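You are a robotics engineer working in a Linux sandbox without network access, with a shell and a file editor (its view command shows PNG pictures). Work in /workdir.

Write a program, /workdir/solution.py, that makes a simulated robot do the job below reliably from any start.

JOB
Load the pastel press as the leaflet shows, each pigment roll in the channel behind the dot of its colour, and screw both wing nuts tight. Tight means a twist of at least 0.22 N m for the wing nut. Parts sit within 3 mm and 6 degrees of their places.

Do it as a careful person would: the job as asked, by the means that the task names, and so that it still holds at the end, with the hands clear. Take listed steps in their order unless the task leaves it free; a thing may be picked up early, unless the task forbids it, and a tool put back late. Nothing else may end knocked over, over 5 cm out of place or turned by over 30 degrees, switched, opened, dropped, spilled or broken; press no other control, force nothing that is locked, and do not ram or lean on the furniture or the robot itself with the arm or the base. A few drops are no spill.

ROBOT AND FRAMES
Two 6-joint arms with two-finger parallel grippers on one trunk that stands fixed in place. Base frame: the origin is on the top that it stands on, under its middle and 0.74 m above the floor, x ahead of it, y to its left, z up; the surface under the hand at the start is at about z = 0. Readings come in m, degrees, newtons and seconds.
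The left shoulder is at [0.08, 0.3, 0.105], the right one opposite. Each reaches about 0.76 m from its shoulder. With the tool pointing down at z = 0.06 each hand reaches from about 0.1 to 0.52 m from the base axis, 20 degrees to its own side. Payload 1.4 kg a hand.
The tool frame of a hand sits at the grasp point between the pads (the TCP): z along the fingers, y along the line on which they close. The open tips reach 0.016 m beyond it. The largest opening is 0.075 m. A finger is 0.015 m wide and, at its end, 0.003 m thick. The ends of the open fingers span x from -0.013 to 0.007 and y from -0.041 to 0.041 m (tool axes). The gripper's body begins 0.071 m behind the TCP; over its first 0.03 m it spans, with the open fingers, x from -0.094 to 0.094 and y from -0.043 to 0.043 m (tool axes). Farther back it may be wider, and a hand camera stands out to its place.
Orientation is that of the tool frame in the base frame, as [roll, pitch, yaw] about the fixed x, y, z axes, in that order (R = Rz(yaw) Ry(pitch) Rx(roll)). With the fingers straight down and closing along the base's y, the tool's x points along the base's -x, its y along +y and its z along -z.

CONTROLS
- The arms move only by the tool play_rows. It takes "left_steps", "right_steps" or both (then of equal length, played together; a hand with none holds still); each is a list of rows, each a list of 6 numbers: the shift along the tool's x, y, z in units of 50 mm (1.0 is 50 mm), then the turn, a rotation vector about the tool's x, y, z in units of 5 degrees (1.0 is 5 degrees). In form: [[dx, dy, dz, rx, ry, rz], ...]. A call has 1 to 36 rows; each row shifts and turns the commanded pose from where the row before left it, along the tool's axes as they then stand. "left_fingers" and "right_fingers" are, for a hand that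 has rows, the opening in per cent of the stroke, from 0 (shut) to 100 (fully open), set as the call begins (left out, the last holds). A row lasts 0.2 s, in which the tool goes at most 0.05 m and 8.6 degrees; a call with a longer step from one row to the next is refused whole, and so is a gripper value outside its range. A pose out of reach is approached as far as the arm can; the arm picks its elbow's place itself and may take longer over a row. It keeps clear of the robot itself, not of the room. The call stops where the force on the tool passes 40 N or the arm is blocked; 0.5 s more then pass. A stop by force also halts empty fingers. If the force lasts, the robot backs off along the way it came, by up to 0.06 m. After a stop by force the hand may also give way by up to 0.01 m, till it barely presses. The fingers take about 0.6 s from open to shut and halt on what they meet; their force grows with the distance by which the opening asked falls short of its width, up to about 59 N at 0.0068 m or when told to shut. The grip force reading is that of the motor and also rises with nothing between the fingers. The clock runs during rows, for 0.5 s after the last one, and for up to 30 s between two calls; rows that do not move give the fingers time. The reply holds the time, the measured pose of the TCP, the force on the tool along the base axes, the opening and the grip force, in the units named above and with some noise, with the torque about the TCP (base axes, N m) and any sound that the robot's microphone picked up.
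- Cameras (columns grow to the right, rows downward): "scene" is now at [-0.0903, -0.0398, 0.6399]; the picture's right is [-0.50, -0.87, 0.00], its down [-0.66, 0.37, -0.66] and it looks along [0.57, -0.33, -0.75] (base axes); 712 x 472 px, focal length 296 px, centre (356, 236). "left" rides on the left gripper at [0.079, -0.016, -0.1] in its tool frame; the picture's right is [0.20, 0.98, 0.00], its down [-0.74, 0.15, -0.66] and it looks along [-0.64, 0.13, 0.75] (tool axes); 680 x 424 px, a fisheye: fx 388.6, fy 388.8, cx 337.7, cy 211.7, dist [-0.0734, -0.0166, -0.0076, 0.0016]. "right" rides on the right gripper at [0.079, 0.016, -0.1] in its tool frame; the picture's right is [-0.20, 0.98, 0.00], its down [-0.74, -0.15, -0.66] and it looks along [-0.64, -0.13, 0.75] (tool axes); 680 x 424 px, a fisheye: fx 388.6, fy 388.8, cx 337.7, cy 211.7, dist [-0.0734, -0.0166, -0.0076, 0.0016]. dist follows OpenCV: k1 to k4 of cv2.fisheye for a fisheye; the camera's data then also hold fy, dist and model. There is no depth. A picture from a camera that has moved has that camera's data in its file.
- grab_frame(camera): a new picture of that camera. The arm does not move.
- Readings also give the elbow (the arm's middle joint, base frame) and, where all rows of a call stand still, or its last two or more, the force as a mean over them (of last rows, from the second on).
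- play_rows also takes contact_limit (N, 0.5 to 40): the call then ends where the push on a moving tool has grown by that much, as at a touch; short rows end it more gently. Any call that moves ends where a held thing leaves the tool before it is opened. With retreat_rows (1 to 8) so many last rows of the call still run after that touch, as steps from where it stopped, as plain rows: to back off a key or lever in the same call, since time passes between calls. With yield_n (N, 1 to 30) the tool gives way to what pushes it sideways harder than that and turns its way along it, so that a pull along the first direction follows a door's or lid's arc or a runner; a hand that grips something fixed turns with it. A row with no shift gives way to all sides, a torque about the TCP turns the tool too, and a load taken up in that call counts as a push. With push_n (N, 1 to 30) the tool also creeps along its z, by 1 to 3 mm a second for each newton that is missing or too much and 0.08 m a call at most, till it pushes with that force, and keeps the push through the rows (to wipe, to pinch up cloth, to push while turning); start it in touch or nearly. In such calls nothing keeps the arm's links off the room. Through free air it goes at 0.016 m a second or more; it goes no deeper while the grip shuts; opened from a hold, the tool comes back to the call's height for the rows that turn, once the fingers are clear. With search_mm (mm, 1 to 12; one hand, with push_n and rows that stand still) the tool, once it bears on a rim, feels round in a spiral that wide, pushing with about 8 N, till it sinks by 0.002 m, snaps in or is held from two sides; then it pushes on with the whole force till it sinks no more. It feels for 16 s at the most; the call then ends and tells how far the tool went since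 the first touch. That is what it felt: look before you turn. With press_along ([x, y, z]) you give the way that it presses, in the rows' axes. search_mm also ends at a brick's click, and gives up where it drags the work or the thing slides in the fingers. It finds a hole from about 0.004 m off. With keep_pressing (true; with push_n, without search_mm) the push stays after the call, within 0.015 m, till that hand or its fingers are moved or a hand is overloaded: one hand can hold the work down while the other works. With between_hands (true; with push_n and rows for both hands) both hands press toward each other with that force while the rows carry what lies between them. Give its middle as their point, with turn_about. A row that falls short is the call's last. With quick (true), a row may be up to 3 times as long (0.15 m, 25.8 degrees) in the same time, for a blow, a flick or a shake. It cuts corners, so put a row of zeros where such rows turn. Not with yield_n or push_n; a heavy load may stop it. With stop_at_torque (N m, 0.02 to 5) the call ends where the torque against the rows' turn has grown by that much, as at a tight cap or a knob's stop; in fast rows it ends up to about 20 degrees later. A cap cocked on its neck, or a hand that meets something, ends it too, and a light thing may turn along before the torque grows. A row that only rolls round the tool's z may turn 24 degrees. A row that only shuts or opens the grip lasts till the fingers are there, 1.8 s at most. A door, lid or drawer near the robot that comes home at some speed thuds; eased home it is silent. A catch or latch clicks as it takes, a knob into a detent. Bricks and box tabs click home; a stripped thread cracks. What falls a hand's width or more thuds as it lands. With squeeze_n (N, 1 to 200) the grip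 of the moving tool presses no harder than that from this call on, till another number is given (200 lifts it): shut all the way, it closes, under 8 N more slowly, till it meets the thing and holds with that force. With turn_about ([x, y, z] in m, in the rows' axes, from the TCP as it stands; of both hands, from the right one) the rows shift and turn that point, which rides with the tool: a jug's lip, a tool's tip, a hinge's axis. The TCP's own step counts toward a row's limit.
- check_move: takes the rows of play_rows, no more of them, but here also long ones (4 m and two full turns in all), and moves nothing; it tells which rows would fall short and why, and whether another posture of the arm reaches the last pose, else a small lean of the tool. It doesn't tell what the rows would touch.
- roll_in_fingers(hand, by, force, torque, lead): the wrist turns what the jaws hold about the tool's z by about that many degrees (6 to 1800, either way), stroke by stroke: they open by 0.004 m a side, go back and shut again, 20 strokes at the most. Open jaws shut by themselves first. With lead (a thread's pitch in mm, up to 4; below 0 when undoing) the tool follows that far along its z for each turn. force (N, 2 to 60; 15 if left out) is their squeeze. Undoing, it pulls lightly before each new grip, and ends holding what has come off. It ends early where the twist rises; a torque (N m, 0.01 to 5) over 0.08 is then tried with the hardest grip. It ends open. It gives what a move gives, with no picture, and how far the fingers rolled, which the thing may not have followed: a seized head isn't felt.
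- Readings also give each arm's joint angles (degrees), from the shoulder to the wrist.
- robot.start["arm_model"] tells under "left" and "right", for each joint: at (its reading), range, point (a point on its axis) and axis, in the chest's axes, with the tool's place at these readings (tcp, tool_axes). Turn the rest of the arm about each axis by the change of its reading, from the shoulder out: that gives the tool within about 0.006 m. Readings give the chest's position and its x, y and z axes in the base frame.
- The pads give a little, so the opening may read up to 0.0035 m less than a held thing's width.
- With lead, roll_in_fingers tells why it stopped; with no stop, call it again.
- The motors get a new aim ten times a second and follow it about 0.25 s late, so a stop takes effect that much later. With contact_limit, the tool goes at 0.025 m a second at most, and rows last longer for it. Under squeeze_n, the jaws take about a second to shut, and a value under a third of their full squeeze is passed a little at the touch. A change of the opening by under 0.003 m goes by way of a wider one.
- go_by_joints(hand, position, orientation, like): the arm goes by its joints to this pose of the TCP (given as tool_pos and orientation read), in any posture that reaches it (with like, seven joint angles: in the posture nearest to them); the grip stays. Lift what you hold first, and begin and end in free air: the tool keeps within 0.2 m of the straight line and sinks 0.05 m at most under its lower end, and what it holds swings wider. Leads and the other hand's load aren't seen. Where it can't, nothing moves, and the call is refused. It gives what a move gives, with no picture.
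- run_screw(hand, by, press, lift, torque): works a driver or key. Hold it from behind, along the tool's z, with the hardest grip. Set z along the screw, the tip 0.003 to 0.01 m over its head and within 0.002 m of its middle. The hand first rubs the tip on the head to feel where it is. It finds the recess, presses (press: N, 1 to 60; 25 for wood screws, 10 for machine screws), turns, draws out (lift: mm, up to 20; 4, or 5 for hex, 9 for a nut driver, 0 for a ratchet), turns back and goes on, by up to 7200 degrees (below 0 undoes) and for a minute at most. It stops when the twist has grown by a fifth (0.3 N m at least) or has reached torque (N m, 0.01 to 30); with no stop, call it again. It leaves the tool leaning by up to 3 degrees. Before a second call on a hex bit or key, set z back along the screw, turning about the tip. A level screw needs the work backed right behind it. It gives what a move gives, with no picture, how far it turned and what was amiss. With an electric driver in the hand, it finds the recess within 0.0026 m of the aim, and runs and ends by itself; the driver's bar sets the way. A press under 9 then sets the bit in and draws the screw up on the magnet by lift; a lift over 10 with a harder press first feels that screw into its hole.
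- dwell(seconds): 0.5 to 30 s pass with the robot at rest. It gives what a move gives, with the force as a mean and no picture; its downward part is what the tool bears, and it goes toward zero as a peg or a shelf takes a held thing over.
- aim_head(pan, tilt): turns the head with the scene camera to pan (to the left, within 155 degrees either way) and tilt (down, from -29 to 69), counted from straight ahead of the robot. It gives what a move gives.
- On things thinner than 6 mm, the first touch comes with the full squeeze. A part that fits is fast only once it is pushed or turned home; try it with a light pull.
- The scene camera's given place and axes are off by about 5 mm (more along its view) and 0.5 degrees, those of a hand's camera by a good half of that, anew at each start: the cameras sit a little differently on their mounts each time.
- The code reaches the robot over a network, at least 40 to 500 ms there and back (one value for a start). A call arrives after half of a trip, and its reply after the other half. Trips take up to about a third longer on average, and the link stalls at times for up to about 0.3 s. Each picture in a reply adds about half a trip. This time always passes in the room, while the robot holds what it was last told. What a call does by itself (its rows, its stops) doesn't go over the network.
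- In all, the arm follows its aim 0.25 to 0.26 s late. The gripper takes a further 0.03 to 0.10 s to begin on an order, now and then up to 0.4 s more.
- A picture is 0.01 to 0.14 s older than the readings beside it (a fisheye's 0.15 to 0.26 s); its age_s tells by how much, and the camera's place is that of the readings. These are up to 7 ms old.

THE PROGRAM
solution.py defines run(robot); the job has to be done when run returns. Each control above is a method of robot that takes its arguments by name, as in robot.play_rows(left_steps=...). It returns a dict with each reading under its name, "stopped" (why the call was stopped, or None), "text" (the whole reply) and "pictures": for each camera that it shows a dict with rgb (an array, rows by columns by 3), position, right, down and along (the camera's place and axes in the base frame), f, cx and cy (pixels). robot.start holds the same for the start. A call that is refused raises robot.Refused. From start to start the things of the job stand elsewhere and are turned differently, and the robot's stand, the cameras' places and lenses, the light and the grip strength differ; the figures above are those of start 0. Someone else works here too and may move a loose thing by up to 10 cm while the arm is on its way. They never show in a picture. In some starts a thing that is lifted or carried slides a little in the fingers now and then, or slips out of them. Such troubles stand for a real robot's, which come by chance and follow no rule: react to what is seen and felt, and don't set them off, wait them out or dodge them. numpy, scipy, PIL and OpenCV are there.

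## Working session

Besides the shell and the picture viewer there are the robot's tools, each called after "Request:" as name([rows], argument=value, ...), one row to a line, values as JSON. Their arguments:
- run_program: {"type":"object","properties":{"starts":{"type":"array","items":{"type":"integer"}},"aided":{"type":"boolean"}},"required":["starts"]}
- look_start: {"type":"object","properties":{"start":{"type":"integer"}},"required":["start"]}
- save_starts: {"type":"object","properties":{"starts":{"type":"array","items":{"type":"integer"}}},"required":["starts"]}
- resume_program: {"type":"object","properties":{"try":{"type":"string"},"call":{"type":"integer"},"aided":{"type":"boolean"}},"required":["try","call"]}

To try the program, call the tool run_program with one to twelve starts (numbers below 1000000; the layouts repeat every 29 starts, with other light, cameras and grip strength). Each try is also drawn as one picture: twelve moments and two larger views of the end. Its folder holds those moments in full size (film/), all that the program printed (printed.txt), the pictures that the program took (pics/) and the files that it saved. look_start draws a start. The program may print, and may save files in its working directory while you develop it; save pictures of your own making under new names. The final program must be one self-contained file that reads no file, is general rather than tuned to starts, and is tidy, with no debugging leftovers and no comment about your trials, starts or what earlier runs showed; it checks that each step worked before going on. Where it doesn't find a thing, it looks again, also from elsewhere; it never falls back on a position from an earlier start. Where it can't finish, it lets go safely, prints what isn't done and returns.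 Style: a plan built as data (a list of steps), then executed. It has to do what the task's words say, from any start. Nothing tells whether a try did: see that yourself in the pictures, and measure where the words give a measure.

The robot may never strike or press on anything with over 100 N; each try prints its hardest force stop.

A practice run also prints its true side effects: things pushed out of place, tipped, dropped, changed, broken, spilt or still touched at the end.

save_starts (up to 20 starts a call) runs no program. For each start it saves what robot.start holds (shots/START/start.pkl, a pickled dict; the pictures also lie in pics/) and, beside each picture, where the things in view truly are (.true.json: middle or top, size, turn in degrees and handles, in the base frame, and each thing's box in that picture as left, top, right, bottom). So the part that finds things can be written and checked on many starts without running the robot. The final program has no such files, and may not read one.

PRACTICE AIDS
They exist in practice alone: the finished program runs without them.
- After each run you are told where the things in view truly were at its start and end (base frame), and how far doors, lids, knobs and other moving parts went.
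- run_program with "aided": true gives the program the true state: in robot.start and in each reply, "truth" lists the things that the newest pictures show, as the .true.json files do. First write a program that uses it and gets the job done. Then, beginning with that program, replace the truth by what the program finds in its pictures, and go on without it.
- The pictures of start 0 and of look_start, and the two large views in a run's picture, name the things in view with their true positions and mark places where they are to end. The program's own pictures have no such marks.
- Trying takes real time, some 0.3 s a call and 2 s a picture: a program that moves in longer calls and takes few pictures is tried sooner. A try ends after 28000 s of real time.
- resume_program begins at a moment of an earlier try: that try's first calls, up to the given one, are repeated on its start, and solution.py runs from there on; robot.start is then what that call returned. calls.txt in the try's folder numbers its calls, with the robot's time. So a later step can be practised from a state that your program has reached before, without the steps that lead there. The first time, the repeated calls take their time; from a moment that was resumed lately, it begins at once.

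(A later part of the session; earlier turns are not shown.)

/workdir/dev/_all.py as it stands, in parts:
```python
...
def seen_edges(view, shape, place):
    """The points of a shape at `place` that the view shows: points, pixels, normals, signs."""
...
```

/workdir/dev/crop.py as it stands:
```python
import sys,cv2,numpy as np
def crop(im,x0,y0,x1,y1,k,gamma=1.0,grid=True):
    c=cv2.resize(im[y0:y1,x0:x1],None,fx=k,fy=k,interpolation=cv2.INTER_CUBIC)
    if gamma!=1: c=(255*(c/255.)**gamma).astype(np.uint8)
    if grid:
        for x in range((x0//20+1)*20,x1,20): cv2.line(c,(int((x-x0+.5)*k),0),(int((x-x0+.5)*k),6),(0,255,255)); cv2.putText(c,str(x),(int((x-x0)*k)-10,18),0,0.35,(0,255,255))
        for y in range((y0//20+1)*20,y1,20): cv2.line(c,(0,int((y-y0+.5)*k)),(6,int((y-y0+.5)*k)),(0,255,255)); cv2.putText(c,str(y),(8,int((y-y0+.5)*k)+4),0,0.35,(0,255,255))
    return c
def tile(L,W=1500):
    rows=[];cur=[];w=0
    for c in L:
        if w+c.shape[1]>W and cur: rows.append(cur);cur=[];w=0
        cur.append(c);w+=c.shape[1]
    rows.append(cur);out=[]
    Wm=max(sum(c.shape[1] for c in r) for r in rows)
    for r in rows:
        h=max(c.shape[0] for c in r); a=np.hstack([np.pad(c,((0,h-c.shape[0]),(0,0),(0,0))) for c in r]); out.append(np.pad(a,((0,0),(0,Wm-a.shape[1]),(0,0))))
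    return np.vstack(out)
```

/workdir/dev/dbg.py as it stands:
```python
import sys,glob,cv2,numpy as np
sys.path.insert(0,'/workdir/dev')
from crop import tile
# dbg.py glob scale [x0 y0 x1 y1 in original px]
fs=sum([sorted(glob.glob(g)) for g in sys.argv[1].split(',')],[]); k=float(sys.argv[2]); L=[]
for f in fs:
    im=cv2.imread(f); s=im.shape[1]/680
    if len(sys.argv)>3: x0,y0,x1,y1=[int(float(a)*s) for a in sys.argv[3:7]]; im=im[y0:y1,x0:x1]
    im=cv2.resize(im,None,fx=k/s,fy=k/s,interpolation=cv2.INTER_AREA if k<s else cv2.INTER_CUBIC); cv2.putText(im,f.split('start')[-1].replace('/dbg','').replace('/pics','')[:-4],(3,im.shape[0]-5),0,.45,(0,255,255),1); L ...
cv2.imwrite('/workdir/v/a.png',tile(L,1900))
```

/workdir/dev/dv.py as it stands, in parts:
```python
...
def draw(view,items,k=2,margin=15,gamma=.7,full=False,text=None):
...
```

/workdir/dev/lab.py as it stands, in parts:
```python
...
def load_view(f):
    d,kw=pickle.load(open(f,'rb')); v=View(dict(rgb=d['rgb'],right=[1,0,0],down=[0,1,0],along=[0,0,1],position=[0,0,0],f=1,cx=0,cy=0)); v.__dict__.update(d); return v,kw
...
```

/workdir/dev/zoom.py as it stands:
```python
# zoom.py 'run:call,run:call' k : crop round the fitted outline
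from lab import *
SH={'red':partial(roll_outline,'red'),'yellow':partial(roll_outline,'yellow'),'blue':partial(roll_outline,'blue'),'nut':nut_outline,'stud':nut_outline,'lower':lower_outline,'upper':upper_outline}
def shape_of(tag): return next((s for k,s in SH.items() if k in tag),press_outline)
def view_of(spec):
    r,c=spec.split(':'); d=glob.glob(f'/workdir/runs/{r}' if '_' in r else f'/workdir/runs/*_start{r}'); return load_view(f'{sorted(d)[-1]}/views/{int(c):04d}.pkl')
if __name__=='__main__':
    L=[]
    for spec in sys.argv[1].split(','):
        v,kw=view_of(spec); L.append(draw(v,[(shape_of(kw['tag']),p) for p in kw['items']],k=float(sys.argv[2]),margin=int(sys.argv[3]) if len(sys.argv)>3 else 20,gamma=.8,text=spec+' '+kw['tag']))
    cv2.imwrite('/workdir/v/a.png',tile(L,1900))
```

View /workdir/v/a.png

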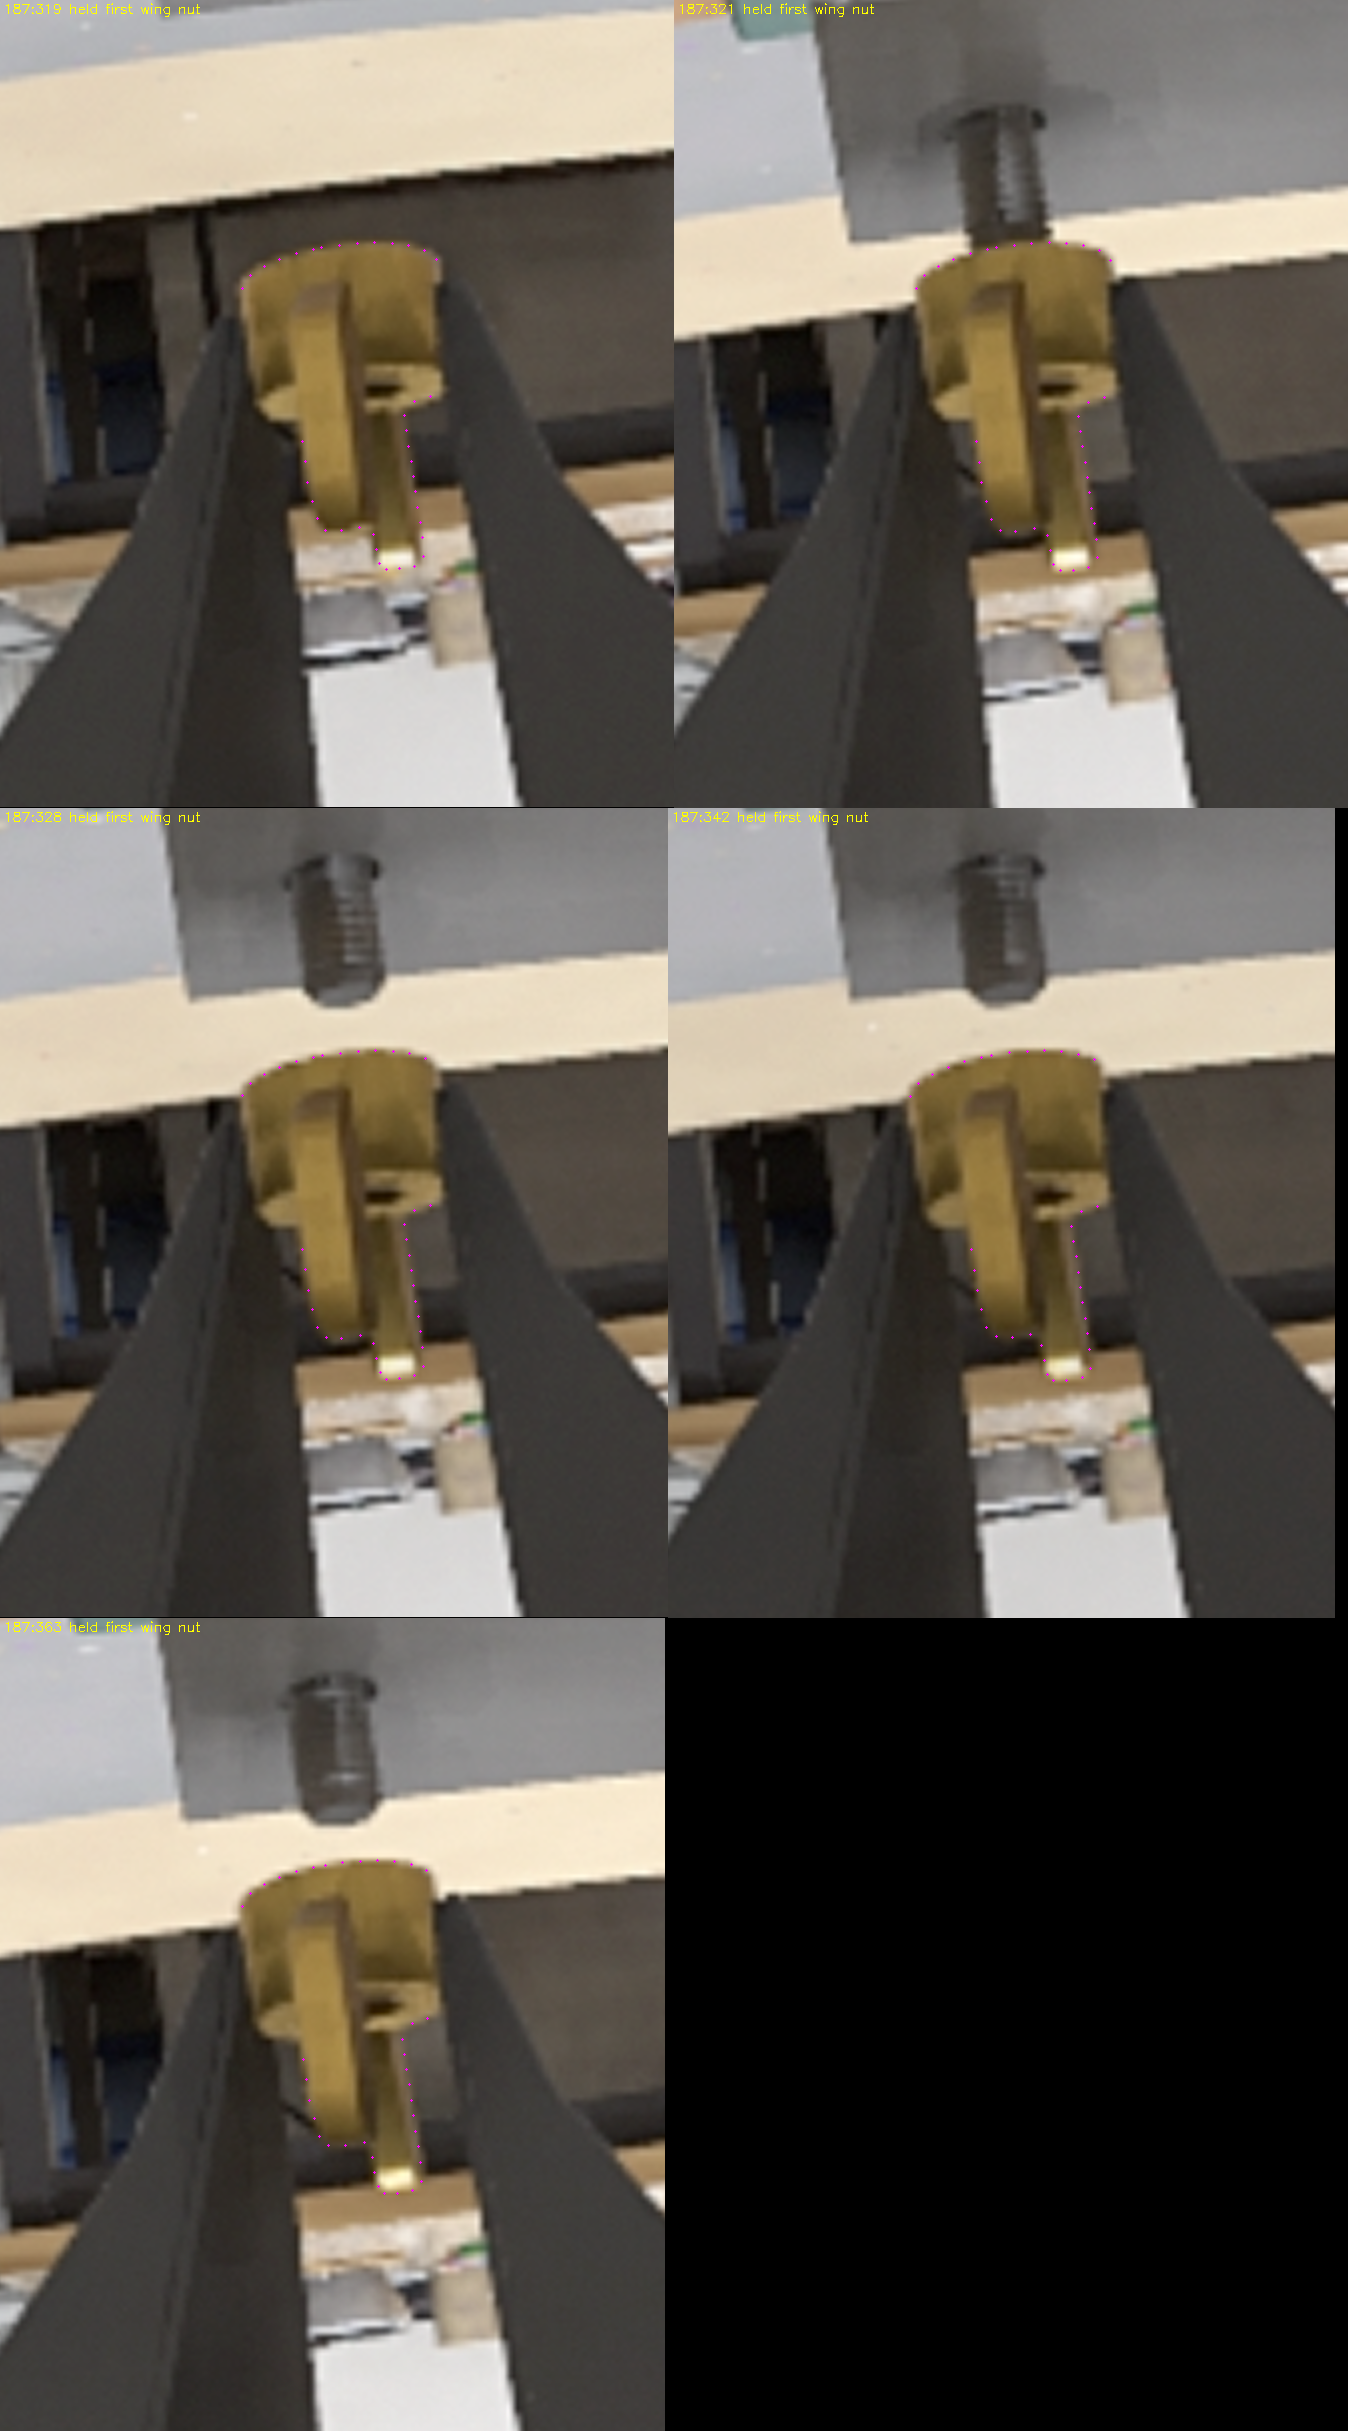

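```bash
cd /workdir/runs; grep -H "nut down" 02[5-7]_*/log.txt | sed 's/.log.txt//' | cut -c1-110; grep -H "threading" 027_*/log.txt | sed 's/.log.txt//' | cut -c1-130
```

```text
025_start124:169 nut down now=[ 0.4  0.5 -5.3 -0.3 -0.2 -0.1] F=[-0.6  0.9  2.4]
025_start124:411 nut down now=[ 0.6  0.6 -1.  -0.4 -0.2  0.1] F=[ 0.1 -0.7  4.6]
025_start124:415 nut down now=[ 1.7 -0.7 -5.5 -0.3 -0.5 -0.2] F=[0.9 0.6 3.8]
027_start174:266 nut down now=[ 1.8  0.   0.6 -0.6 -0.8  0.1] F=[ 2.5 -1.7  4.3]
027_start174:273 nut down now=[ 0.5 -0.9  0.1 -1.  -0.6 -0. ] F=[-1.4  0.   1.2]
027_start174:280 nut down now=[ 2.3 -1.2  0.5 -1.2 -0.6  0. ] F=[-1.8  0.7 -0.6]
027_start174:287 nut down now=[-1.3  0.1  0.2 -0.6 -0.4 -0.2] F=[ 2.6 -1.1  3.3]
027_start174:294 nut down now=[ 1.7  1.3 -4.8  0.  -0.5 -0.2] F=[-0.2  0.7  1. ]
027_start174:446 nut down now=[ 1.8 -0.7 -5.3 -0.3 -0.6 -0.5] F=[3.7 0.6 2.5]
027_start179:309 nut down now=[ 1.   0.  -4.3 -0.3 -0.6  0. ] F=[ 3.4 -1.   4.7]
027_start179:409 nut down now=[ 1.5 -1.2 -4.7 -0.5 -0.4 -0.1] F=[ 0.3 -0.2  2.6]
027_start187:326 nut down now=[-0.4 -0.5  0.6 -0.7 -0.2  0.1] F=[ 2.4 -1.   5. ]
027_start187:333 nut down now=[ 0.7 -0.3  0.7 -0.9 -0.5 -0.1] F=[-4.4  0.9  0.7]
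027_start187:340 nut down now=[ 1.7 -1.3  0.6 -0.9 -0.5 -0.1] F=[-4.2  2.2 -0.3]
027_start187:347 nut down now=[-0.6 -1.3  1.4 -1.  -0.9 -0. ] F=[ 2.2 -2.1  3.2]
027_start187:354 nut down now=[ 1.4  0.3  0.9 -0.8 -0.7 -0.1] F=[ 2.8 -1.5  3.5]
027_start187:361 nut down now=[ 0.8 -3.3  0.7 -1.2 -0.7 -0. ] F=[-2.4  0.4  0.3]
027_start187:368 nut down now=[ 3.2 -0.6  0.7 -1.1 -0.7 -0. ] F=[ 0.1 -0.1  0.7]
027_start187:375 nut down now=[-1.7 -1.1  0.3 -0.8 -0.7  0.2] F=[-2.7  1.  -1. ]
027_start187:400 nut down now=[-0.3  1.4 -4.1 -0.   0.1 -0.1] F=[ 1.4 -1.2  1.7]
027_start188:283 nut down now=[-0.2  0.9 -3.9 -0.1 -0.2 -0.3] F=[ 3.2 -1.4  3.6]
027_start188:410 nut down now=[ 0.2  0.1 -0.5 -0.9 -0.1 -0.1] F=[ 2.8 -2.3  4.6]
027_start188:417 nut down now=[ 1.1  0.2 -0.1 -0.5 -0.4  0.1] F=[ 0.9 -0.7  4.2]
027_start188:424 nut down now=[ 1.3 -1.3 -5.3 -0.8  0.  -0.2] F=[ 1.7 -1.1  2.5]
027_start189:270 nut down now=[ 0.4  1.3 -5.  -0.1 -0.2 -0.1] F=[-2.9  3.3 -2.4]
027_start192:295 nut down now=[-0.3 -0.3 -1.5 -0.7 -0.4  0.1] F=[ 0.6 -0.5  2.2]
027_start192:302 nut down now=[ 0.1 -0.6  0.  -0.8 -0.4  0.1] F=[ 3.8 -1.3  1.9]
027_start192:307 nut down now=[ 1.2  0.4 -5.2  0.1 -0.  -0.3] F=[ 5.7 -1.7  3.2]
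027_start192:420 nut down now=[ 0.2 -0.8 -5.1 -0.5 -0.1 -0.2] F=[ 3.  -0.8  5.4]
027_start194:273 nut down now=[-0.1  0.6  0.  -1.1 -0.   0. ] F=[-1.  -0.3  2.9]
027_start194:280 nut down now=[ 0.5  0.3  0.1 -1.  -0.3 -0. ] F=[-2.8  0.3  1.5]
027_start194:287 nut down now=[ 1.4  1.2 -4.5 -0.4  0.   0.3] F=[-1.1  0.1  2.2]
027_start194:370 nut down now=[ 1.7 -0.3  0.4 -0.7 -0.1  0. ] F=[ 3.2 -0.3  6.8]
027_start194:377 nut down now=[ 1.   0.5  0.2 -0.4 -0.5 -0.2] F=[-1.5 -0.1  4.8]
027_start194:381 nut down now=[ 2.8 -0.2  0.4 -0.6 -0.7 -0.2] F=[ 1.6 -1.5  5.6]
027_start194:388 nut down now=[-1.2  0.   0.  -0.9 -0.1 -0.1] F=[ 0.4 -0.8  4.8]
027_start194:395 nut down now=[ 1.6  2.3  0.  -0.5 -0.1 -0. ] F=[-0.3  0.   5.1]
027_start194:402 nut down now=[ 1.7 -0.3 -5.  -0.1 -0.5 -0.1] F=[0.5 0.7 0.5]
027_start174:100 threading off=[[ -0.9  -0.2 -13.2] [ -0.9  -0.2 -13.3]] F=[-0.7 -0.8 -1.2]
027_start174:242 threading off=[[ -0.3   0.6 -12.3] [ -0.3   0.8 -12.5]] F=[ 1.3  1.  -2.6]
027_start179:96 threading off=[[-0.2  2.4 -6.5] [-0.2  2.1 -4.6]] F=[-2.4  1.4  1.6]
027_start179:107 threading off=[[ 0.1  1.8 -6.8] [ 0.1  1.9 -5.6]] F=[-1.5  2.   1.3]
027_start179:112 threading off=[[ 0.7  2.  -6.7] [ 0.6  2.  -5.4]] F=[-1.8  1.5  2. ]
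027_start179:127 threading off=[[ 3.1 -1.1 -0.7] [ 3.1 -0.7  2.5]] F=[-1.7  1.   6.3]
027_start179:135 threading off=[[ 1.1 -0.1 -0.4] [ 1.1 -0.6  2. ]] F=[-4.   1.2  6.2]
027_start179:163 threading off=[[ 0.1  0.2 -2.1] [ 0.1  0.9 -1.4]] F=[-1.9  1.6  6.1]
027_start179:173 threading off=[[ 0.6  0.8 -2.3] [ 0.5  1.3 -0.3]] F=[-2.5  1.9  5.7]
027_start179:177 threading off=[[ 1.1  1.1 -2.3] [ 1.1  0.7 -0.2]] F=[-1.4  2.1  5.6]
027_start179:189 threading off=[[ -0.5  -0.6 -14.9] [ -0.5  -1.1 -15.5]] F=[-0.6  0.4 -1.4]
027_start179:285 threading off=[[ -0.7  -0.  -13.6] [ -0.7   0.2 -14.1]] F=[ 0.4  0.6 -3. ]
027_start180:135 threading off=[[ -1.5  -0.5 -14.6] [ -1.5  -0.3 -14.9]] F=[ 1.6  0.9 -1. ]
027_start180:227 threading off=[[ -0.4  -0.4 -13.9] [ -0.4  -0.4 -13.8]] F=[ 0.2 -0.5 -2.8]
027_start183:58 threading off=[[ 0.7  0.3 -1.5] [ 0.7  0.3  0.4]] F=[-1.4 -0.5  3.5]
027_start183:64 threading off=[[-0.5  0.4 -2.1] [-0.5  0.6 -1.7]] F=[-1.5  0.6  3.1]
027_start183:71 threading off=[[ 0.1  1.1 -1.3] [ 0.   1.4 -0.3]] F=[-1.5  0.5  3.5]
027_start183:81 threading off=[[ 1.2 -1.1 -0.8] [ 1.2 -0.7  0.5]] F=[-3.6  2.1  5. ]
027_start183:86 threading off=[[ 0.7 -0.9 -1.6] [ 0.7 -0.7 -0.8]] F=[-2.8  0.7  5.2]
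027_start183:112 threading off=[[ 0.6  0.5 -1.8] [ 0.5 -0.  -0.6]] F=[-2.4  0.2  1.8]
027_start183:116 threading off=[[-0.1  1.1 -2.7] [-0.1  0.9 -2.1]] F=[-2.2 -0.7  4.2]
027_start183:123 threading off=[[ 0.5  1.8 -2.2] [ 0.5  2.2 -1.3]] F=[-1.  -0.6  2.4]
027_start183:134 threading off=[[ 1.2 -1.4 -0.9] [ 1.2 -1.3  1.1]] F=[-0.9 -0.5  6.6]
027_start183:141 threading off=[[ 1.   0.8 -1.5] [ 1.   1.4 -0. ]] F=[-1.7 -0.1  3.7]
027_start183:174 threading off=[[-0.4  0.1 -2. ] [-0.4 -0.5 -1.2]] F=[-1.3  0.2  3.1]
027_start183:184 threading off=[[ 0.2 -0.3 -1.6] [ 0.2 -0.2 -0.3]] F=[-2.3 -0.6  3.7]
027_start183:196 threading off=[[-0.1  0.9 -2.1] [-0.1  1.2 -1. ]] F=[-2.5 -0.9  3.4]
027_start183:203 threading off=[[ 0.2 -0.7 -1.3] [ 0.2 -0.4 -0.4]] F=[-1.7 -0.3  5.5]
027_start183:208 threading off=[[ -0.5   0.4 -11.5] [ -0.5   0.1 -11.7]] F=[-0.7  0.6 -1.8]
027_start185:63 threading off=[[ 0.6 -1.1 -1.2] [ 0.6 -1.2  0.8]] F=[-1.1  0.2  3.9]
027_start185:76 threading off=[[ 0.4 -1.  -1.2] [ 0.4 -0.7  1.4]] F=[-0.4 -0.7  3.1]
027_start185:82 threading off=[[ 0.1  1.1 -1.2] [ 0.1  1.4  0.3]] F=[-1.  -0.8  3.3]
027_start185:90 threading off=[[-0.2 -3.  -1.2] [-0.2 -3.3  0.8]] F=[-0.5 -0.9  5.1]
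027_start185:95 threading off=[[ -1.5   1.4  -9.9] [ -1.5   1.8 -10. ]] F=[-2.   0.4 -1.4]
027_start187:74 threading off=[[ -0.2   0.1 -11.8] [ -0.2   0.1 -11.5]] F=[-1.2  0.3 -0.7]
027_start187:303 threading off=[[  0.2   0.  -11.9] [  0.2  -0.1 -11.5]] F=[-2.5 -1.  -2.7]
027_start188:168 threading off=[[ -0.1   0.1 -14.6] [ -0.1   0.2 -14.5]] F=[ 2.6  1.2 -1. ]
027_start188:260 threading off=[[  0.2   0.2 -13.5] [  0.2   0.  -13.7]] F=[ 0.2  0.4 -3.4]
027_start189:121 threading off=[[  0.1  -1.  -14. ] [  0.1  -0.9 -14.2]] F=[-1.9  0.  -2.3]
027_start189:242 threading off=[[ 0.6  1.2 -2. ] [ 0.5  1.2 -0.8]] F=[-0.5  0.5  1.9]
027_start189:247 threading off=[[  0.7   0.1 -12.1] [  0.7  -0.7 -11.8]] F=[ 2.4  1.2 -2.7]
027_start192:145 threading off=[[ -0.7  -0.2 -13.5] [ -0.7  -0.4 -13.6]] F=[ 0.5 -0.1 -1.1]
027_start192:272 threading off=[[ -0.7   1.  -13.6] [ -0.7   1.3 -13.3]] F=[ 2.5 -0.5 -2.6]
027_start194:158 threading off=[[ -0.5  -0.5 -13.6] [ -0.5  -0.7 -13.6]] F=[-1.2 -0.2 -2.4]
027_start194:249 threading off=[[  0.4  -0.6 -12.7] [  0.4  -1.  -12.8]] F=[ 1.2  1.1 -2.8]
027_start198:57 threading off=[[-0.1 -0.1 -1.7] [-0.1 -0.4 -0.4]] F=[-1.2 -0.4  4.6]
027_start198:71 threading off=[[-0.7 -0.5 -1.7] [-0.7 -1.  -0.9]] F=[-1.  -1.3  3.5]
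027_start198:78 threading off=[[ 5.8 -1.8  0.4] [ 5.7 -1.9  4.8]] F=[0.3 0.3 2.8]
027_start198:89 threading off=[[-0.2 -0.5 -1.5] [-0.2 -0.2  0.4]] F=[-0.6 -1.   4.3]
027_start198:96 threading off=[[ -0.7   0.8 -11.6] [ -0.7   0.9 -11.5]] F=[-1.6  0.5 -2.6]
```

```bash
cd /workdir/runs; awk '$1>=84 && $1<=135' 027_start179/log.txt | grep -E "fix|held|thread|over|TROUBLE" | cut -c1-150 | head -36; cd ../dev; python3 dbg.py '../runs/027_start179/dbg/009[0-9]held*,../runs/027_start183/dbg/005[0-7]held*' 0.92
```

```text
85   fix share 0.79 n 210 by=[-0.7  1.   0.  -0.  -0.2 -0.1]
85 held lower mould share 0.55 n 222 shares=[0.551 0.584] by=[-0.   0.   0.1  0.  -0.   0. ] true=[ 0.6 -0.5  1.7]
85 over studs off=[[-0.7  1.5  3.9] [-0.7  1.2  4.7]]
90   fix share 0.79 n 211 by=[-0.1 -0.3  0.2 -0.1 -0.  -0. ]
90 held lower mould share 0.56 n 222 shares=[0.56  0.589] by=[-0.  0.  0.  0. -0.  0.] true=[ 0.8 -1.9  2.3]
90 over studs off=[[-1.3  1.6  3.9] [-1.3  1.5  3.5]]
95   fix share 0.78 n 211 by=[-0.   0.4  0.   0.  -0.1  0. ]
95 held lower mould share 0.56 n 222 shares=[0.556 0.555] by=[-0.  0. -0. -0. -0.  0.] true=[ 0.3 -1.1  2.2]
95 over studs off=[[-1.   1.4  4.1] [-1.   2.6  3.6]]
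96 threading off=[[-0.2  2.4 -6.5] [-0.2  2.1 -4.6]] F=[-2.4  1.4  1.6]
102   fix share 0.86 n 205 by=[ 0.3 -0.5  0.4 -0.1 -0.1  0.1]
102 held lower mould share 0.59 n 222 shares=[0.589 0.587] by=[-0.  -0.  -0.  -0.1  0.   0. ] true=[ 0.5 -1.1  0.8]
102 over studs off=[[ 1.  -0.5  3.7] [ 1.  -0.2  4.8]]
106   fix share 0.86 n 209 by=[-0.2  0.2  0.4 -0.  -0.1 -0.1]
106 held lower mould share 0.59 n 222 shares=[0.593 0.622] by=[-0.  0.  0.  0. -0.  0.] true=[ 0.6 -1.1  0.7]
106 over studs off=[[0.2 0.8 3.2] [0.2 0.1 3.5]]
107 threading off=[[ 0.1  1.8 -6.8] [ 0.1  1.9 -5.6]] F=[-1.5  2.   1.3]
111   fix share 0.85 n 211 by=[ 0.9  0.  -0.1 -0.  -0.2  0.1]
111 held lower mould share 0.58 n 222 shares=[0.583 0.582] by=[ 0. -0. -0. -0.  0.  0.] true=[ 1.  -1.8  1.1]
111 over studs off=[[0.1 1.4 2.8] [0.1 1.2 3. ]]
112 threading off=[[ 0.7  2.  -6.7] [ 0.6  2.  -5.4]] F=[-1.8  1.5  2. ]
118   fix share 0.84 n 205 by=[-0.6 -0.  -0.  -0.  -0.  -0. ]
118 held lower mould share 0.58 n 222 shares=[0.581 0.579] by=[-0.  0.  0.  0. -0.  0.] true=[-0.2 -1.   0.9]
118 over studs off=[[ 0.9 -0.6  3.7] [ 0.9 -0.5  4.4]]
123   fix share 0.87 n 208 by=[-0.6  0.4  0.2 -0.1 -0.  -0.1]
123 held lower mould share 0.58 n 222 shares=[0.582 0.582] by=[ 0.  0.  0. -0. -0.  0.] true=[ 0.1 -1.5  1.2]
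123 over studs off=[[ 0.3 -0.5  3.7] [ 0.3 -0.3  3.8]]
126   fix share 0.86 n 204 by=[ 0.3 -0.5 -0.   0.  -0.1  0.1]
126 held lower mould share 0.59 n 222 shares=[0.585 0.582] by=[-0.  0.  0.  0.  0.  0.] true=[ 0.9 -2.3  0.9]
126 over studs off=[[ 0.6 -1.6  3.9] [ 0.6 -2.1  4.3]]
127 threading off=[[ 3.1 -1.1 -0.7] [ 3.1 -0.7  2.5]] F=[-1.7  1.   6.3]
131   fix share 0.87 n 210 by=[ 0.   0.2  0.3 -0.  -0.1 -0. ]
131 held lower mould share 0.40 n 222 shares=[0.403 0.427] by=[ 0.6 -0.   0.7 -0.  -0.2  0.1] true=[ 0.3 -0.3 -1.9]
131 over studs off=[[ 1.1 -0.   3.5] [ 1.1  0.1  4.4]]
134   fix share 0.86 n 217 by=[-0.2  0.1  0.3 -0.  -0.  -0. ]
134 held lower mould share 0.39 n 222 shares=[0.386 0.435] by=[-0.2 -0.   1.1 -0.3 -0.7  0.1] true=[-0.3 -1.3 -3. ]
```

View /workdir/v/a.png

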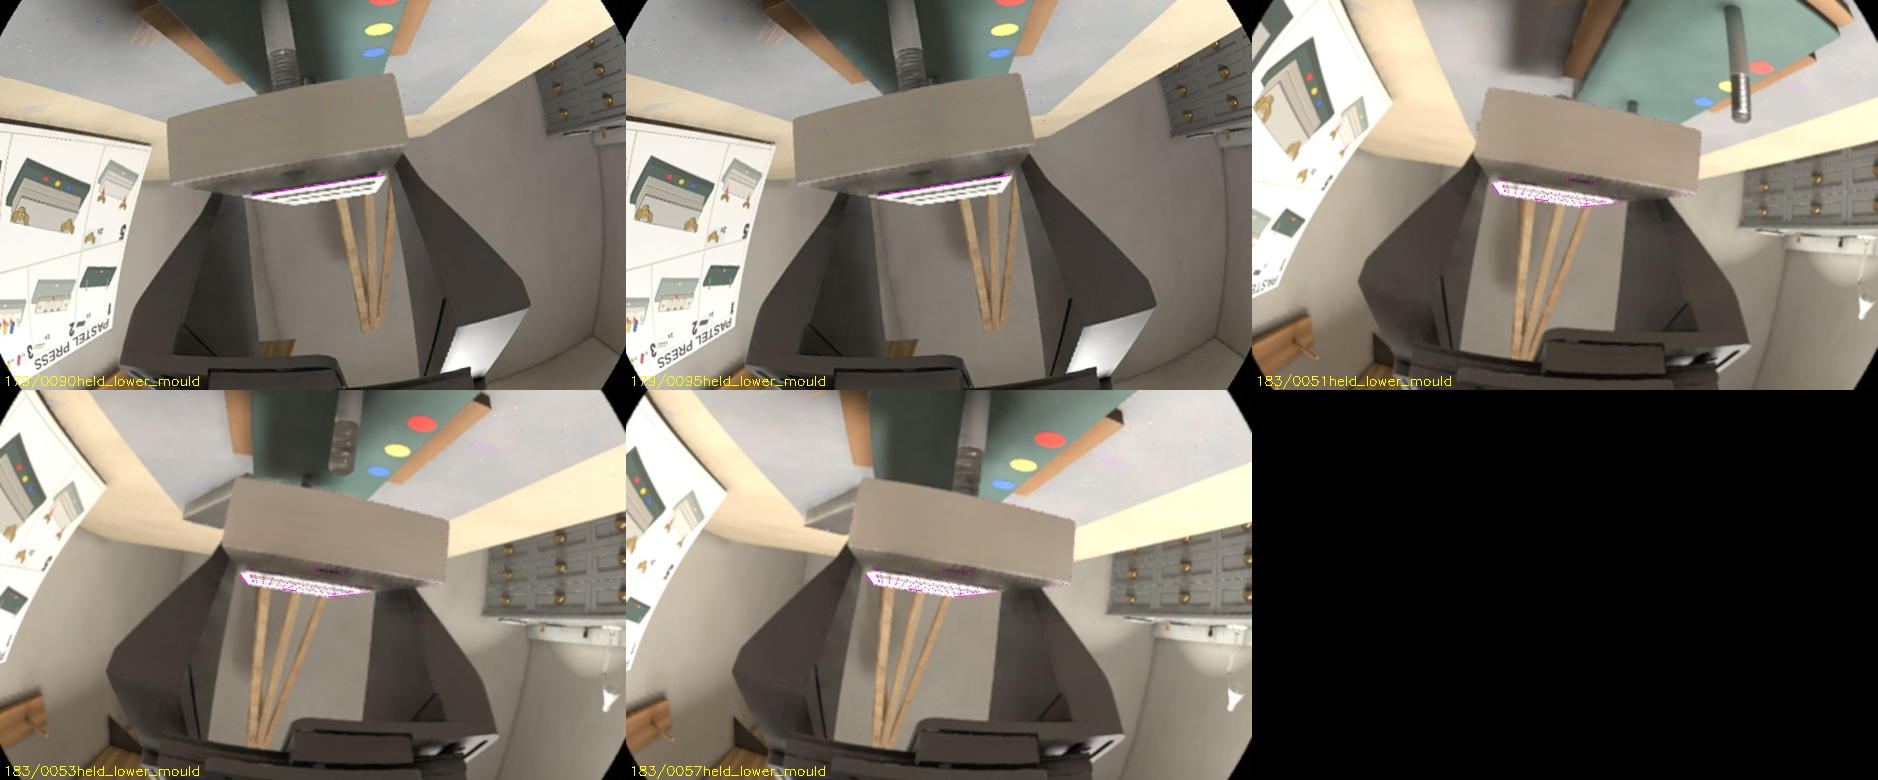

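```bash
cd /workdir/runs; grep -E "held lower|track lower|at lower" 027_start179/log.txt | cut -c1-150 | head -14; cd ../dev; python3 - <<'E'
from zoom import *
L=[]
for spec in ['179:70','179:72','179:74','179:95','183:57','198:56']:
    r,c=spec.split(':'); fs=sorted(glob.glob(f'/workdir/runs/027_start{r}/views/*.pkl')); fs=[f for f in fs if int(f[-8:-4])>=int(c)]
    for f in fs:
        v,kw=load_view(f)
        if 'held' in kw['tag']: break
    im=draw(v,[],k=3,full=True,gamma=.9); _,uv,_,_=seen_edges(v,lower_outline,kw['items'][0])
    for u in uv: cv2.circle(im,tuple(((u+.5)*3).astype(int)),2,(255,0,255),-1)
    im=im[150:800,450:1550].copy(); cv2.putText(im,r+':'+f[-8:-4],(5,20),0,.7,(0,255,255),2); L.append(cv2.resize(im,None,fx=.85,fy=.85))
cv2.imwrite('/workdir/v/a.png',tile(L,1900))
E
```

```text
26 track lower mould share 0.73 n 308 by=[ 4.3  3.6  1.2 -0.3  0.   0.8] true=[-10.5   3.5   2.3]
46 track lower mould share 0.62 n 247 by=[ 9.   7.1  2.9  0.8 -0.7  1.4] true=[ 0.2 -0.3 -0.3]
48 track lower mould share 0.61 n 297 by=[-1.3 -2.3  0.2  0.1  0.2 -0.4] true=[-2.4 -0.5 -0.5]
50 track lower mould share 0.62 n 289 by=[ 0.   0.6  1.4 -0.   0.  -0.2] true=[-1.8 -0.2 -1.9]
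65 track lower mould share 0.61 n 308 by=[-7.  -1.6  0.7 -0.2 -0.1 -8.4] true=[ 1.1  0.4 -0.7]
67 track lower mould share 0.69 n 228 by=[ 1.3  0.2 -1.6 -0.2 -0.4 -0.3] true=[-0.1  0.9  0.8]
69 track lower mould share 0.62 n 262 by=[-0.3  0.3  1.2  0.2 -0.1 -0. ] true=[ 0.   0.5 -0.4]
73 at lower mould miss=[ 0.5 -0.3  0.8 -0.1 -0.  -0.1]
76 held lower mould share 0.62 n 230 shares=[0.621 0.626] by=[-0.5 -0.3 -0.9 -0.2  0.3 -0.7] true=[1.3 0.7 0.3]
78 held lower mould share 0.57 n 222 shares=[0.267 0.573] by=[-1.6  1.1 -5.8 -0.1 10.4 -1.4] true=[-0.4 -1.5  2.2]
80 held lower mould share 0.57 n 222 shares=[0.568 0.567] by=[-0.  0. -0. -0. -0. -0.] true=[-0.3 -0.8  1.5]
85 held lower mould share 0.55 n 222 shares=[0.551 0.584] by=[-0.   0.   0.1  0.  -0.   0. ] true=[ 0.6 -0.5  1.7]
90 held lower mould share 0.56 n 222 shares=[0.56  0.589] by=[-0.  0.  0.  0. -0.  0.] true=[ 0.8 -1.9  2.3]
95 held lower mould share 0.56 n 222 shares=[0.556 0.555] by=[-0.  0. -0. -0. -0.  0.] true=[ 0.3 -1.1  2.2]
```

View /workdir/v/a.png

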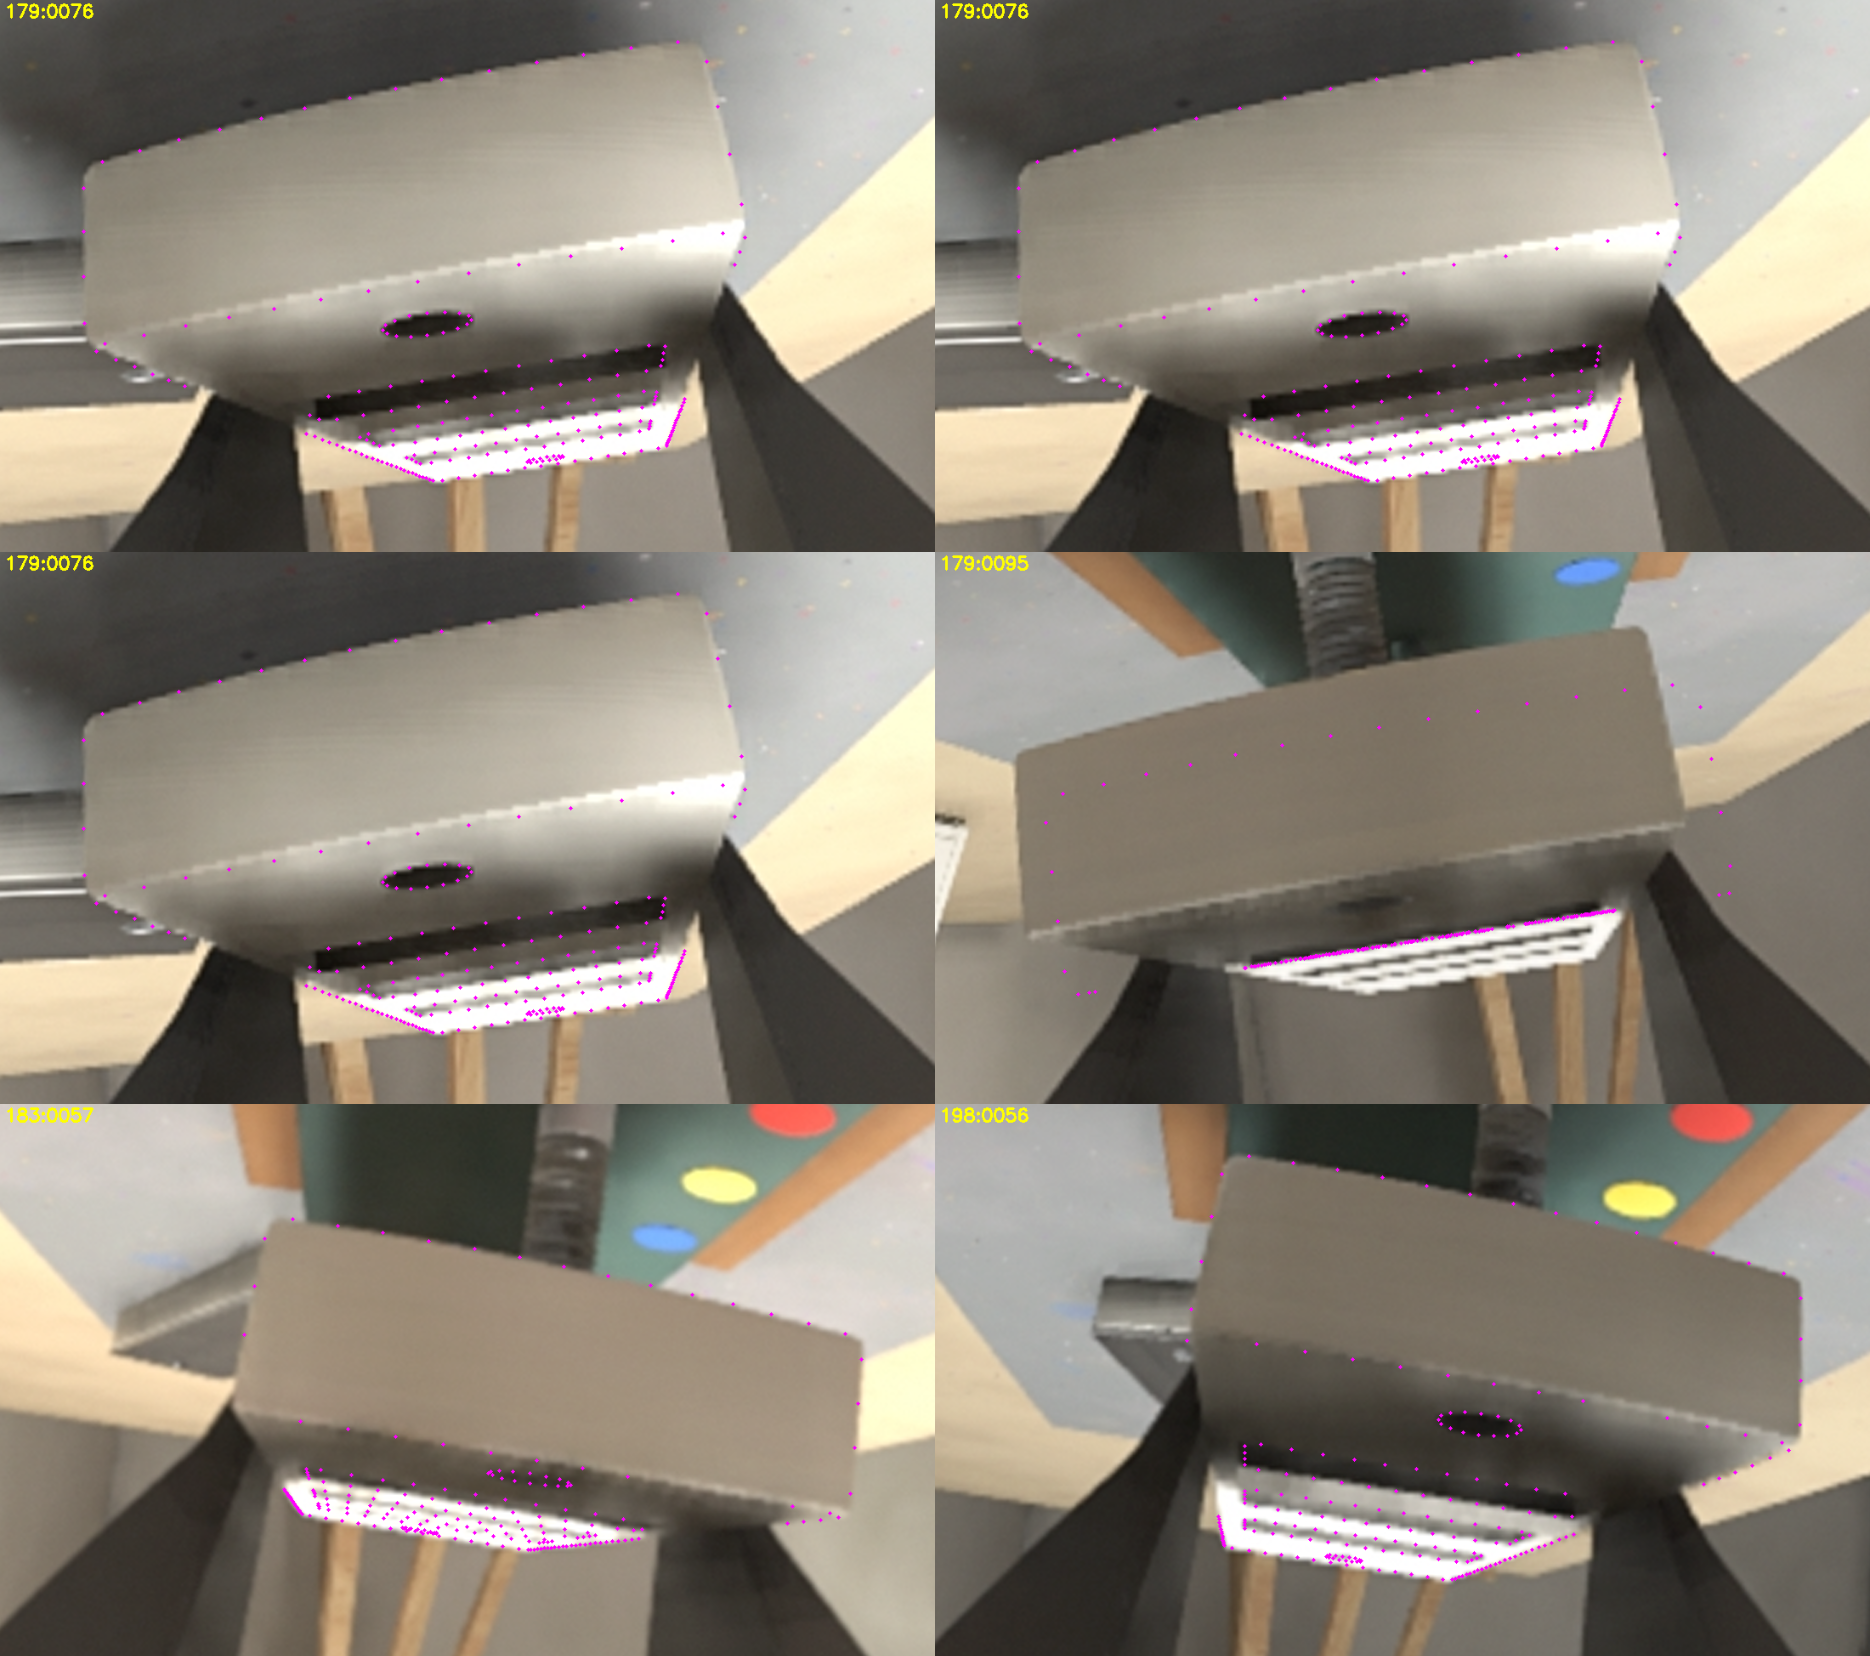

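```bash
cd /workdir/runs; grep "STEP 10" -A75 027_start185/log.txt | grep -v "  fix" | cut -c1-190 | sed 's/stopped in row/row/; s/the force on the tool passed its limit//; s/(the readings are.*stop)//' | head -56
```

```text
STEP 10 set the upper mould on the studs cpu 29
166 track upper mould share 0.83 n 215 by=[-0.2  0.8 -0.2  0.5 -0.1  0.2] true=[-3.5 -0.2  0.1]
166 pull plan seen=738. solved=1. hook=[69.  0. 20.] axes=[ 15.  50. -90.] steps=37.
168 track upper mould share 0.83 n 91 by=[ 1.8  2.   3.7  1.  -0.1  0.6] true=[-0.9 -0.7 -3.6]
168 pull plan seen=432. solved=1. hook=[69.  0. 20.] axes=[ 15.  50. -90.] steps=21.
170 track upper mould share 0.83 n 89 by=[-0.2 -0.2 -0.  -0.  -0.1  0.3] true=[-1.2 -0.5 -3.6]
172 track upper mould share 0.82 n 80 by=[-0.3  0.5  0.7  0.1  0.1 -0. ] true=[-1.  -0.  -4.3]
176 over hole miss=[-0.2  0.3  0.9  0.2 -0.3 -0.3]
178 hooked miss=[ 0.5 -0.1  0.5 -0.2 -0.4  0.1] F=[-3.6 -0.1  4. ]
   STOP 179 row 5 (left hand):  at 40 N ; the commanded pose is now the measured one
179 TROUBLE why=set the upper mould on the studs: row 5 (left hand):  at 40 N (the readings are f @ fit_mould>pull_closer>run>_play>_take
182 track upper mould share 0.87 n 215 by=[-1.1 -3.  -4.4 -1.2  0.1 -1.1] true=[-3.9 -0.7  0.1]
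182 pull plan seen=528. solved=1. hook=[69.  0. 20.] axes=[ 15.  50. -90.] steps=21.
184 track upper mould share 0.81 n 94 by=[ 1.4  2.3  4.4  0.9 -0.2  0.6] true=[-1.3 -0.7 -4.3]
184 pull plan seen=374. solved=1. hook=[69.  0. 20.] axes=[ 15.  50. -90.] steps=21.
186 track upper mould share 0.83 n 91 by=[ 0.2 -0.2  0.6 -0.  -0.1  0.1] true=[-1.4 -1.  -4.8]
188 track upper mould share 0.83 n 81 by=[-0.2  0.7 -1.   0.2  0.  -0. ] true=[-1.  -0.4 -3.8]
189 over hole miss=[ 0.5 -0.2  1.  -0.1 -0.2 -0. ]
191 hooked miss=[ 1.5 -0.3  0.7 -0.1 -0.6  0. ] F=[-4.1  0.1  4.1]
192 pulling goal=2. lag=-23.709 drag=3.624 miss=[  0.7 -30.5  19.   -2.7  -2.2  -4.4]
195 track upper mould share 0.87 n 215 by=[-1.3 -3.1 -3.9 -1.1  0.3 -1.2] true=[-4.   0.   0.1]
195 pull plan seen=602. solved=1. hook=[69.  0. 20.] axes=[ 15.  50. -90.] steps=21.
197 track upper mould share 0.87 n 91 by=[ 2.3  0.4  1.6 -1.7 -0.4  0.8] true=[-2.2 -1.5 -1.5]
197 pull plan seen=780. solved=1. hook=[69.  0. 20.] axes=[ 0. 55. 70.] steps=38.
199 track upper mould share 0.67 n 165 by=[-3.9  1.2 -1.6 -0.5  0.1 -0.4] true=[-3.4  2.4  0.1]
201 track upper mould share 0.69 n 148 by=[ 3.2  0.6  0.8  0.3  0.  -0.1] true=[-1.1  0.1 -0.6]
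205 over hole miss=[-1.7 -0.  -4.5 -0.1  1.  -0.3]
207 hooked miss=[ 1.5  0.1  0.7  0.  -0.5 -0. ] F=[-2.3  1.   5.4]
208 pulling goal=2. lag=9.319 drag=3.624 miss=[ 1.6 -9.2 -0.2 -1.3 -0.2 -1.8]
209 pulling goal=4. lag=-32.778 drag=4.09 miss=[17.8 33.8 15.5  1.5 -3.4  4.8]
212 track upper mould share 0.87 n 215 by=[ 4.7 -3.4 -0.8  0.4  0.6 -5.6] true=[-3.9 -0.2  0.8]
212 pull plan seen=397. solved=1. hook=[69.  0. 20.] axes=[ 15.  55. -70.] steps=21.
214 track upper mould share 0.84 n 82 by=[ 3.  -0.2  0.6 -1.6 -0.   0.5] true=[-2.1 -2.6  0.2]
214 pull plan seen=817. solved=1. hook=[69.  0. 20.] axes=[ 15.  50. -90.] steps=45.
216 track upper mould share 0.85 n 84 by=[-0.9  1.1  2.5 -0.1  0.1 -0. ] true=[-1.6 -1.3 -2.3]
218 track upper mould share 0.82 n 82 by=[ 0.2 -0.  -0.8 -0.  -0.1  0. ] true=[-1.6 -1.4 -1.4]
222 over hole miss=[-1.1 -0.9  3.3  0.1  0.1  0.1]
224 hooked miss=[-0.8 -0.6 -2.  -0.1  0.5 -0. ] F=[-0.1  0.1  4.2]
225 pulling goal=2. lag=-29.533 drag=3.624 miss=[10.6 27.9 -0.6  2.  -0.9  4.2]
226 pulling goal=4. lag=-14.249 drag=2.147 miss=[ -5.5 -14.4  -2.2  -1.5   0.8  -2.3]
227 pulling goal=6. lag=-11.387 drag=1.435 miss=[15.1  4.8 17.6 -0.7 -4.1  1.8]
230 track upper mould share 0.87 n 215 by=[ 10.2 -14.3  -0.2   0.4   0.5 -18.2] true=[-3.3 -0.1  0.2]
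230 pull plan seen=436. solved=1. hook=[69.  0. 20.] axes=[ 15.  55. -70.] steps=21.
232 track upper mould share 0.87 n 84 by=[ 3.  -1.2  0.2 -1.6  0.   0.2] true=[-2.3 -3.1  0. ]
232 pull plan seen=308. solved=1. hook=[69.  0. 20.] axes=[ 15.  50. -90.] steps=19.
234 track upper mould share 0.85 n 81 by=[-1.1  1.4  2.  -0.3 -0.1  0.1] true=[-1.8 -1.4 -1.9]
236 track upper mould share 0.85 n 82 by=[-0.1  0.3 -0.2  0.1  0.2 -0.1] true=[-1.6 -1.1 -1.8]
240 over hole miss=[-1.  -0.9  3.6  0.1 -0.8  0.3]
242 hooked miss=[-0.6 -0.7 -1.5  0.1  0.5 -0.1] F=[ 1.1 -0.5  4.8]
243 pulling goal=2. lag=-32.35 drag=3.624 miss=[  2.9 -32.6  18.3  -2.9  -2.7  -4.1]
246 track upper mould share 0.85 n 215 by=[-1.9 -0.8 -2.3  1.8 -0.  -0.5] true=[-4.7 -0.2  0.5]
246 pull plan seen=321. solved=1. hook=[69.  0. 20.] axes=[ 15.  55. -70.] steps=20.
248 track upper mould share 0.84 n 84 by=[ 3.2 -0.7 -0.4 -1.7 -0.1  0.3] true=[-3.2 -3.   0.9]
248 pull plan seen=248. solved=1. hook=[69.  0. 20.] axes=[ 15.  50. -90.] steps=20.
```

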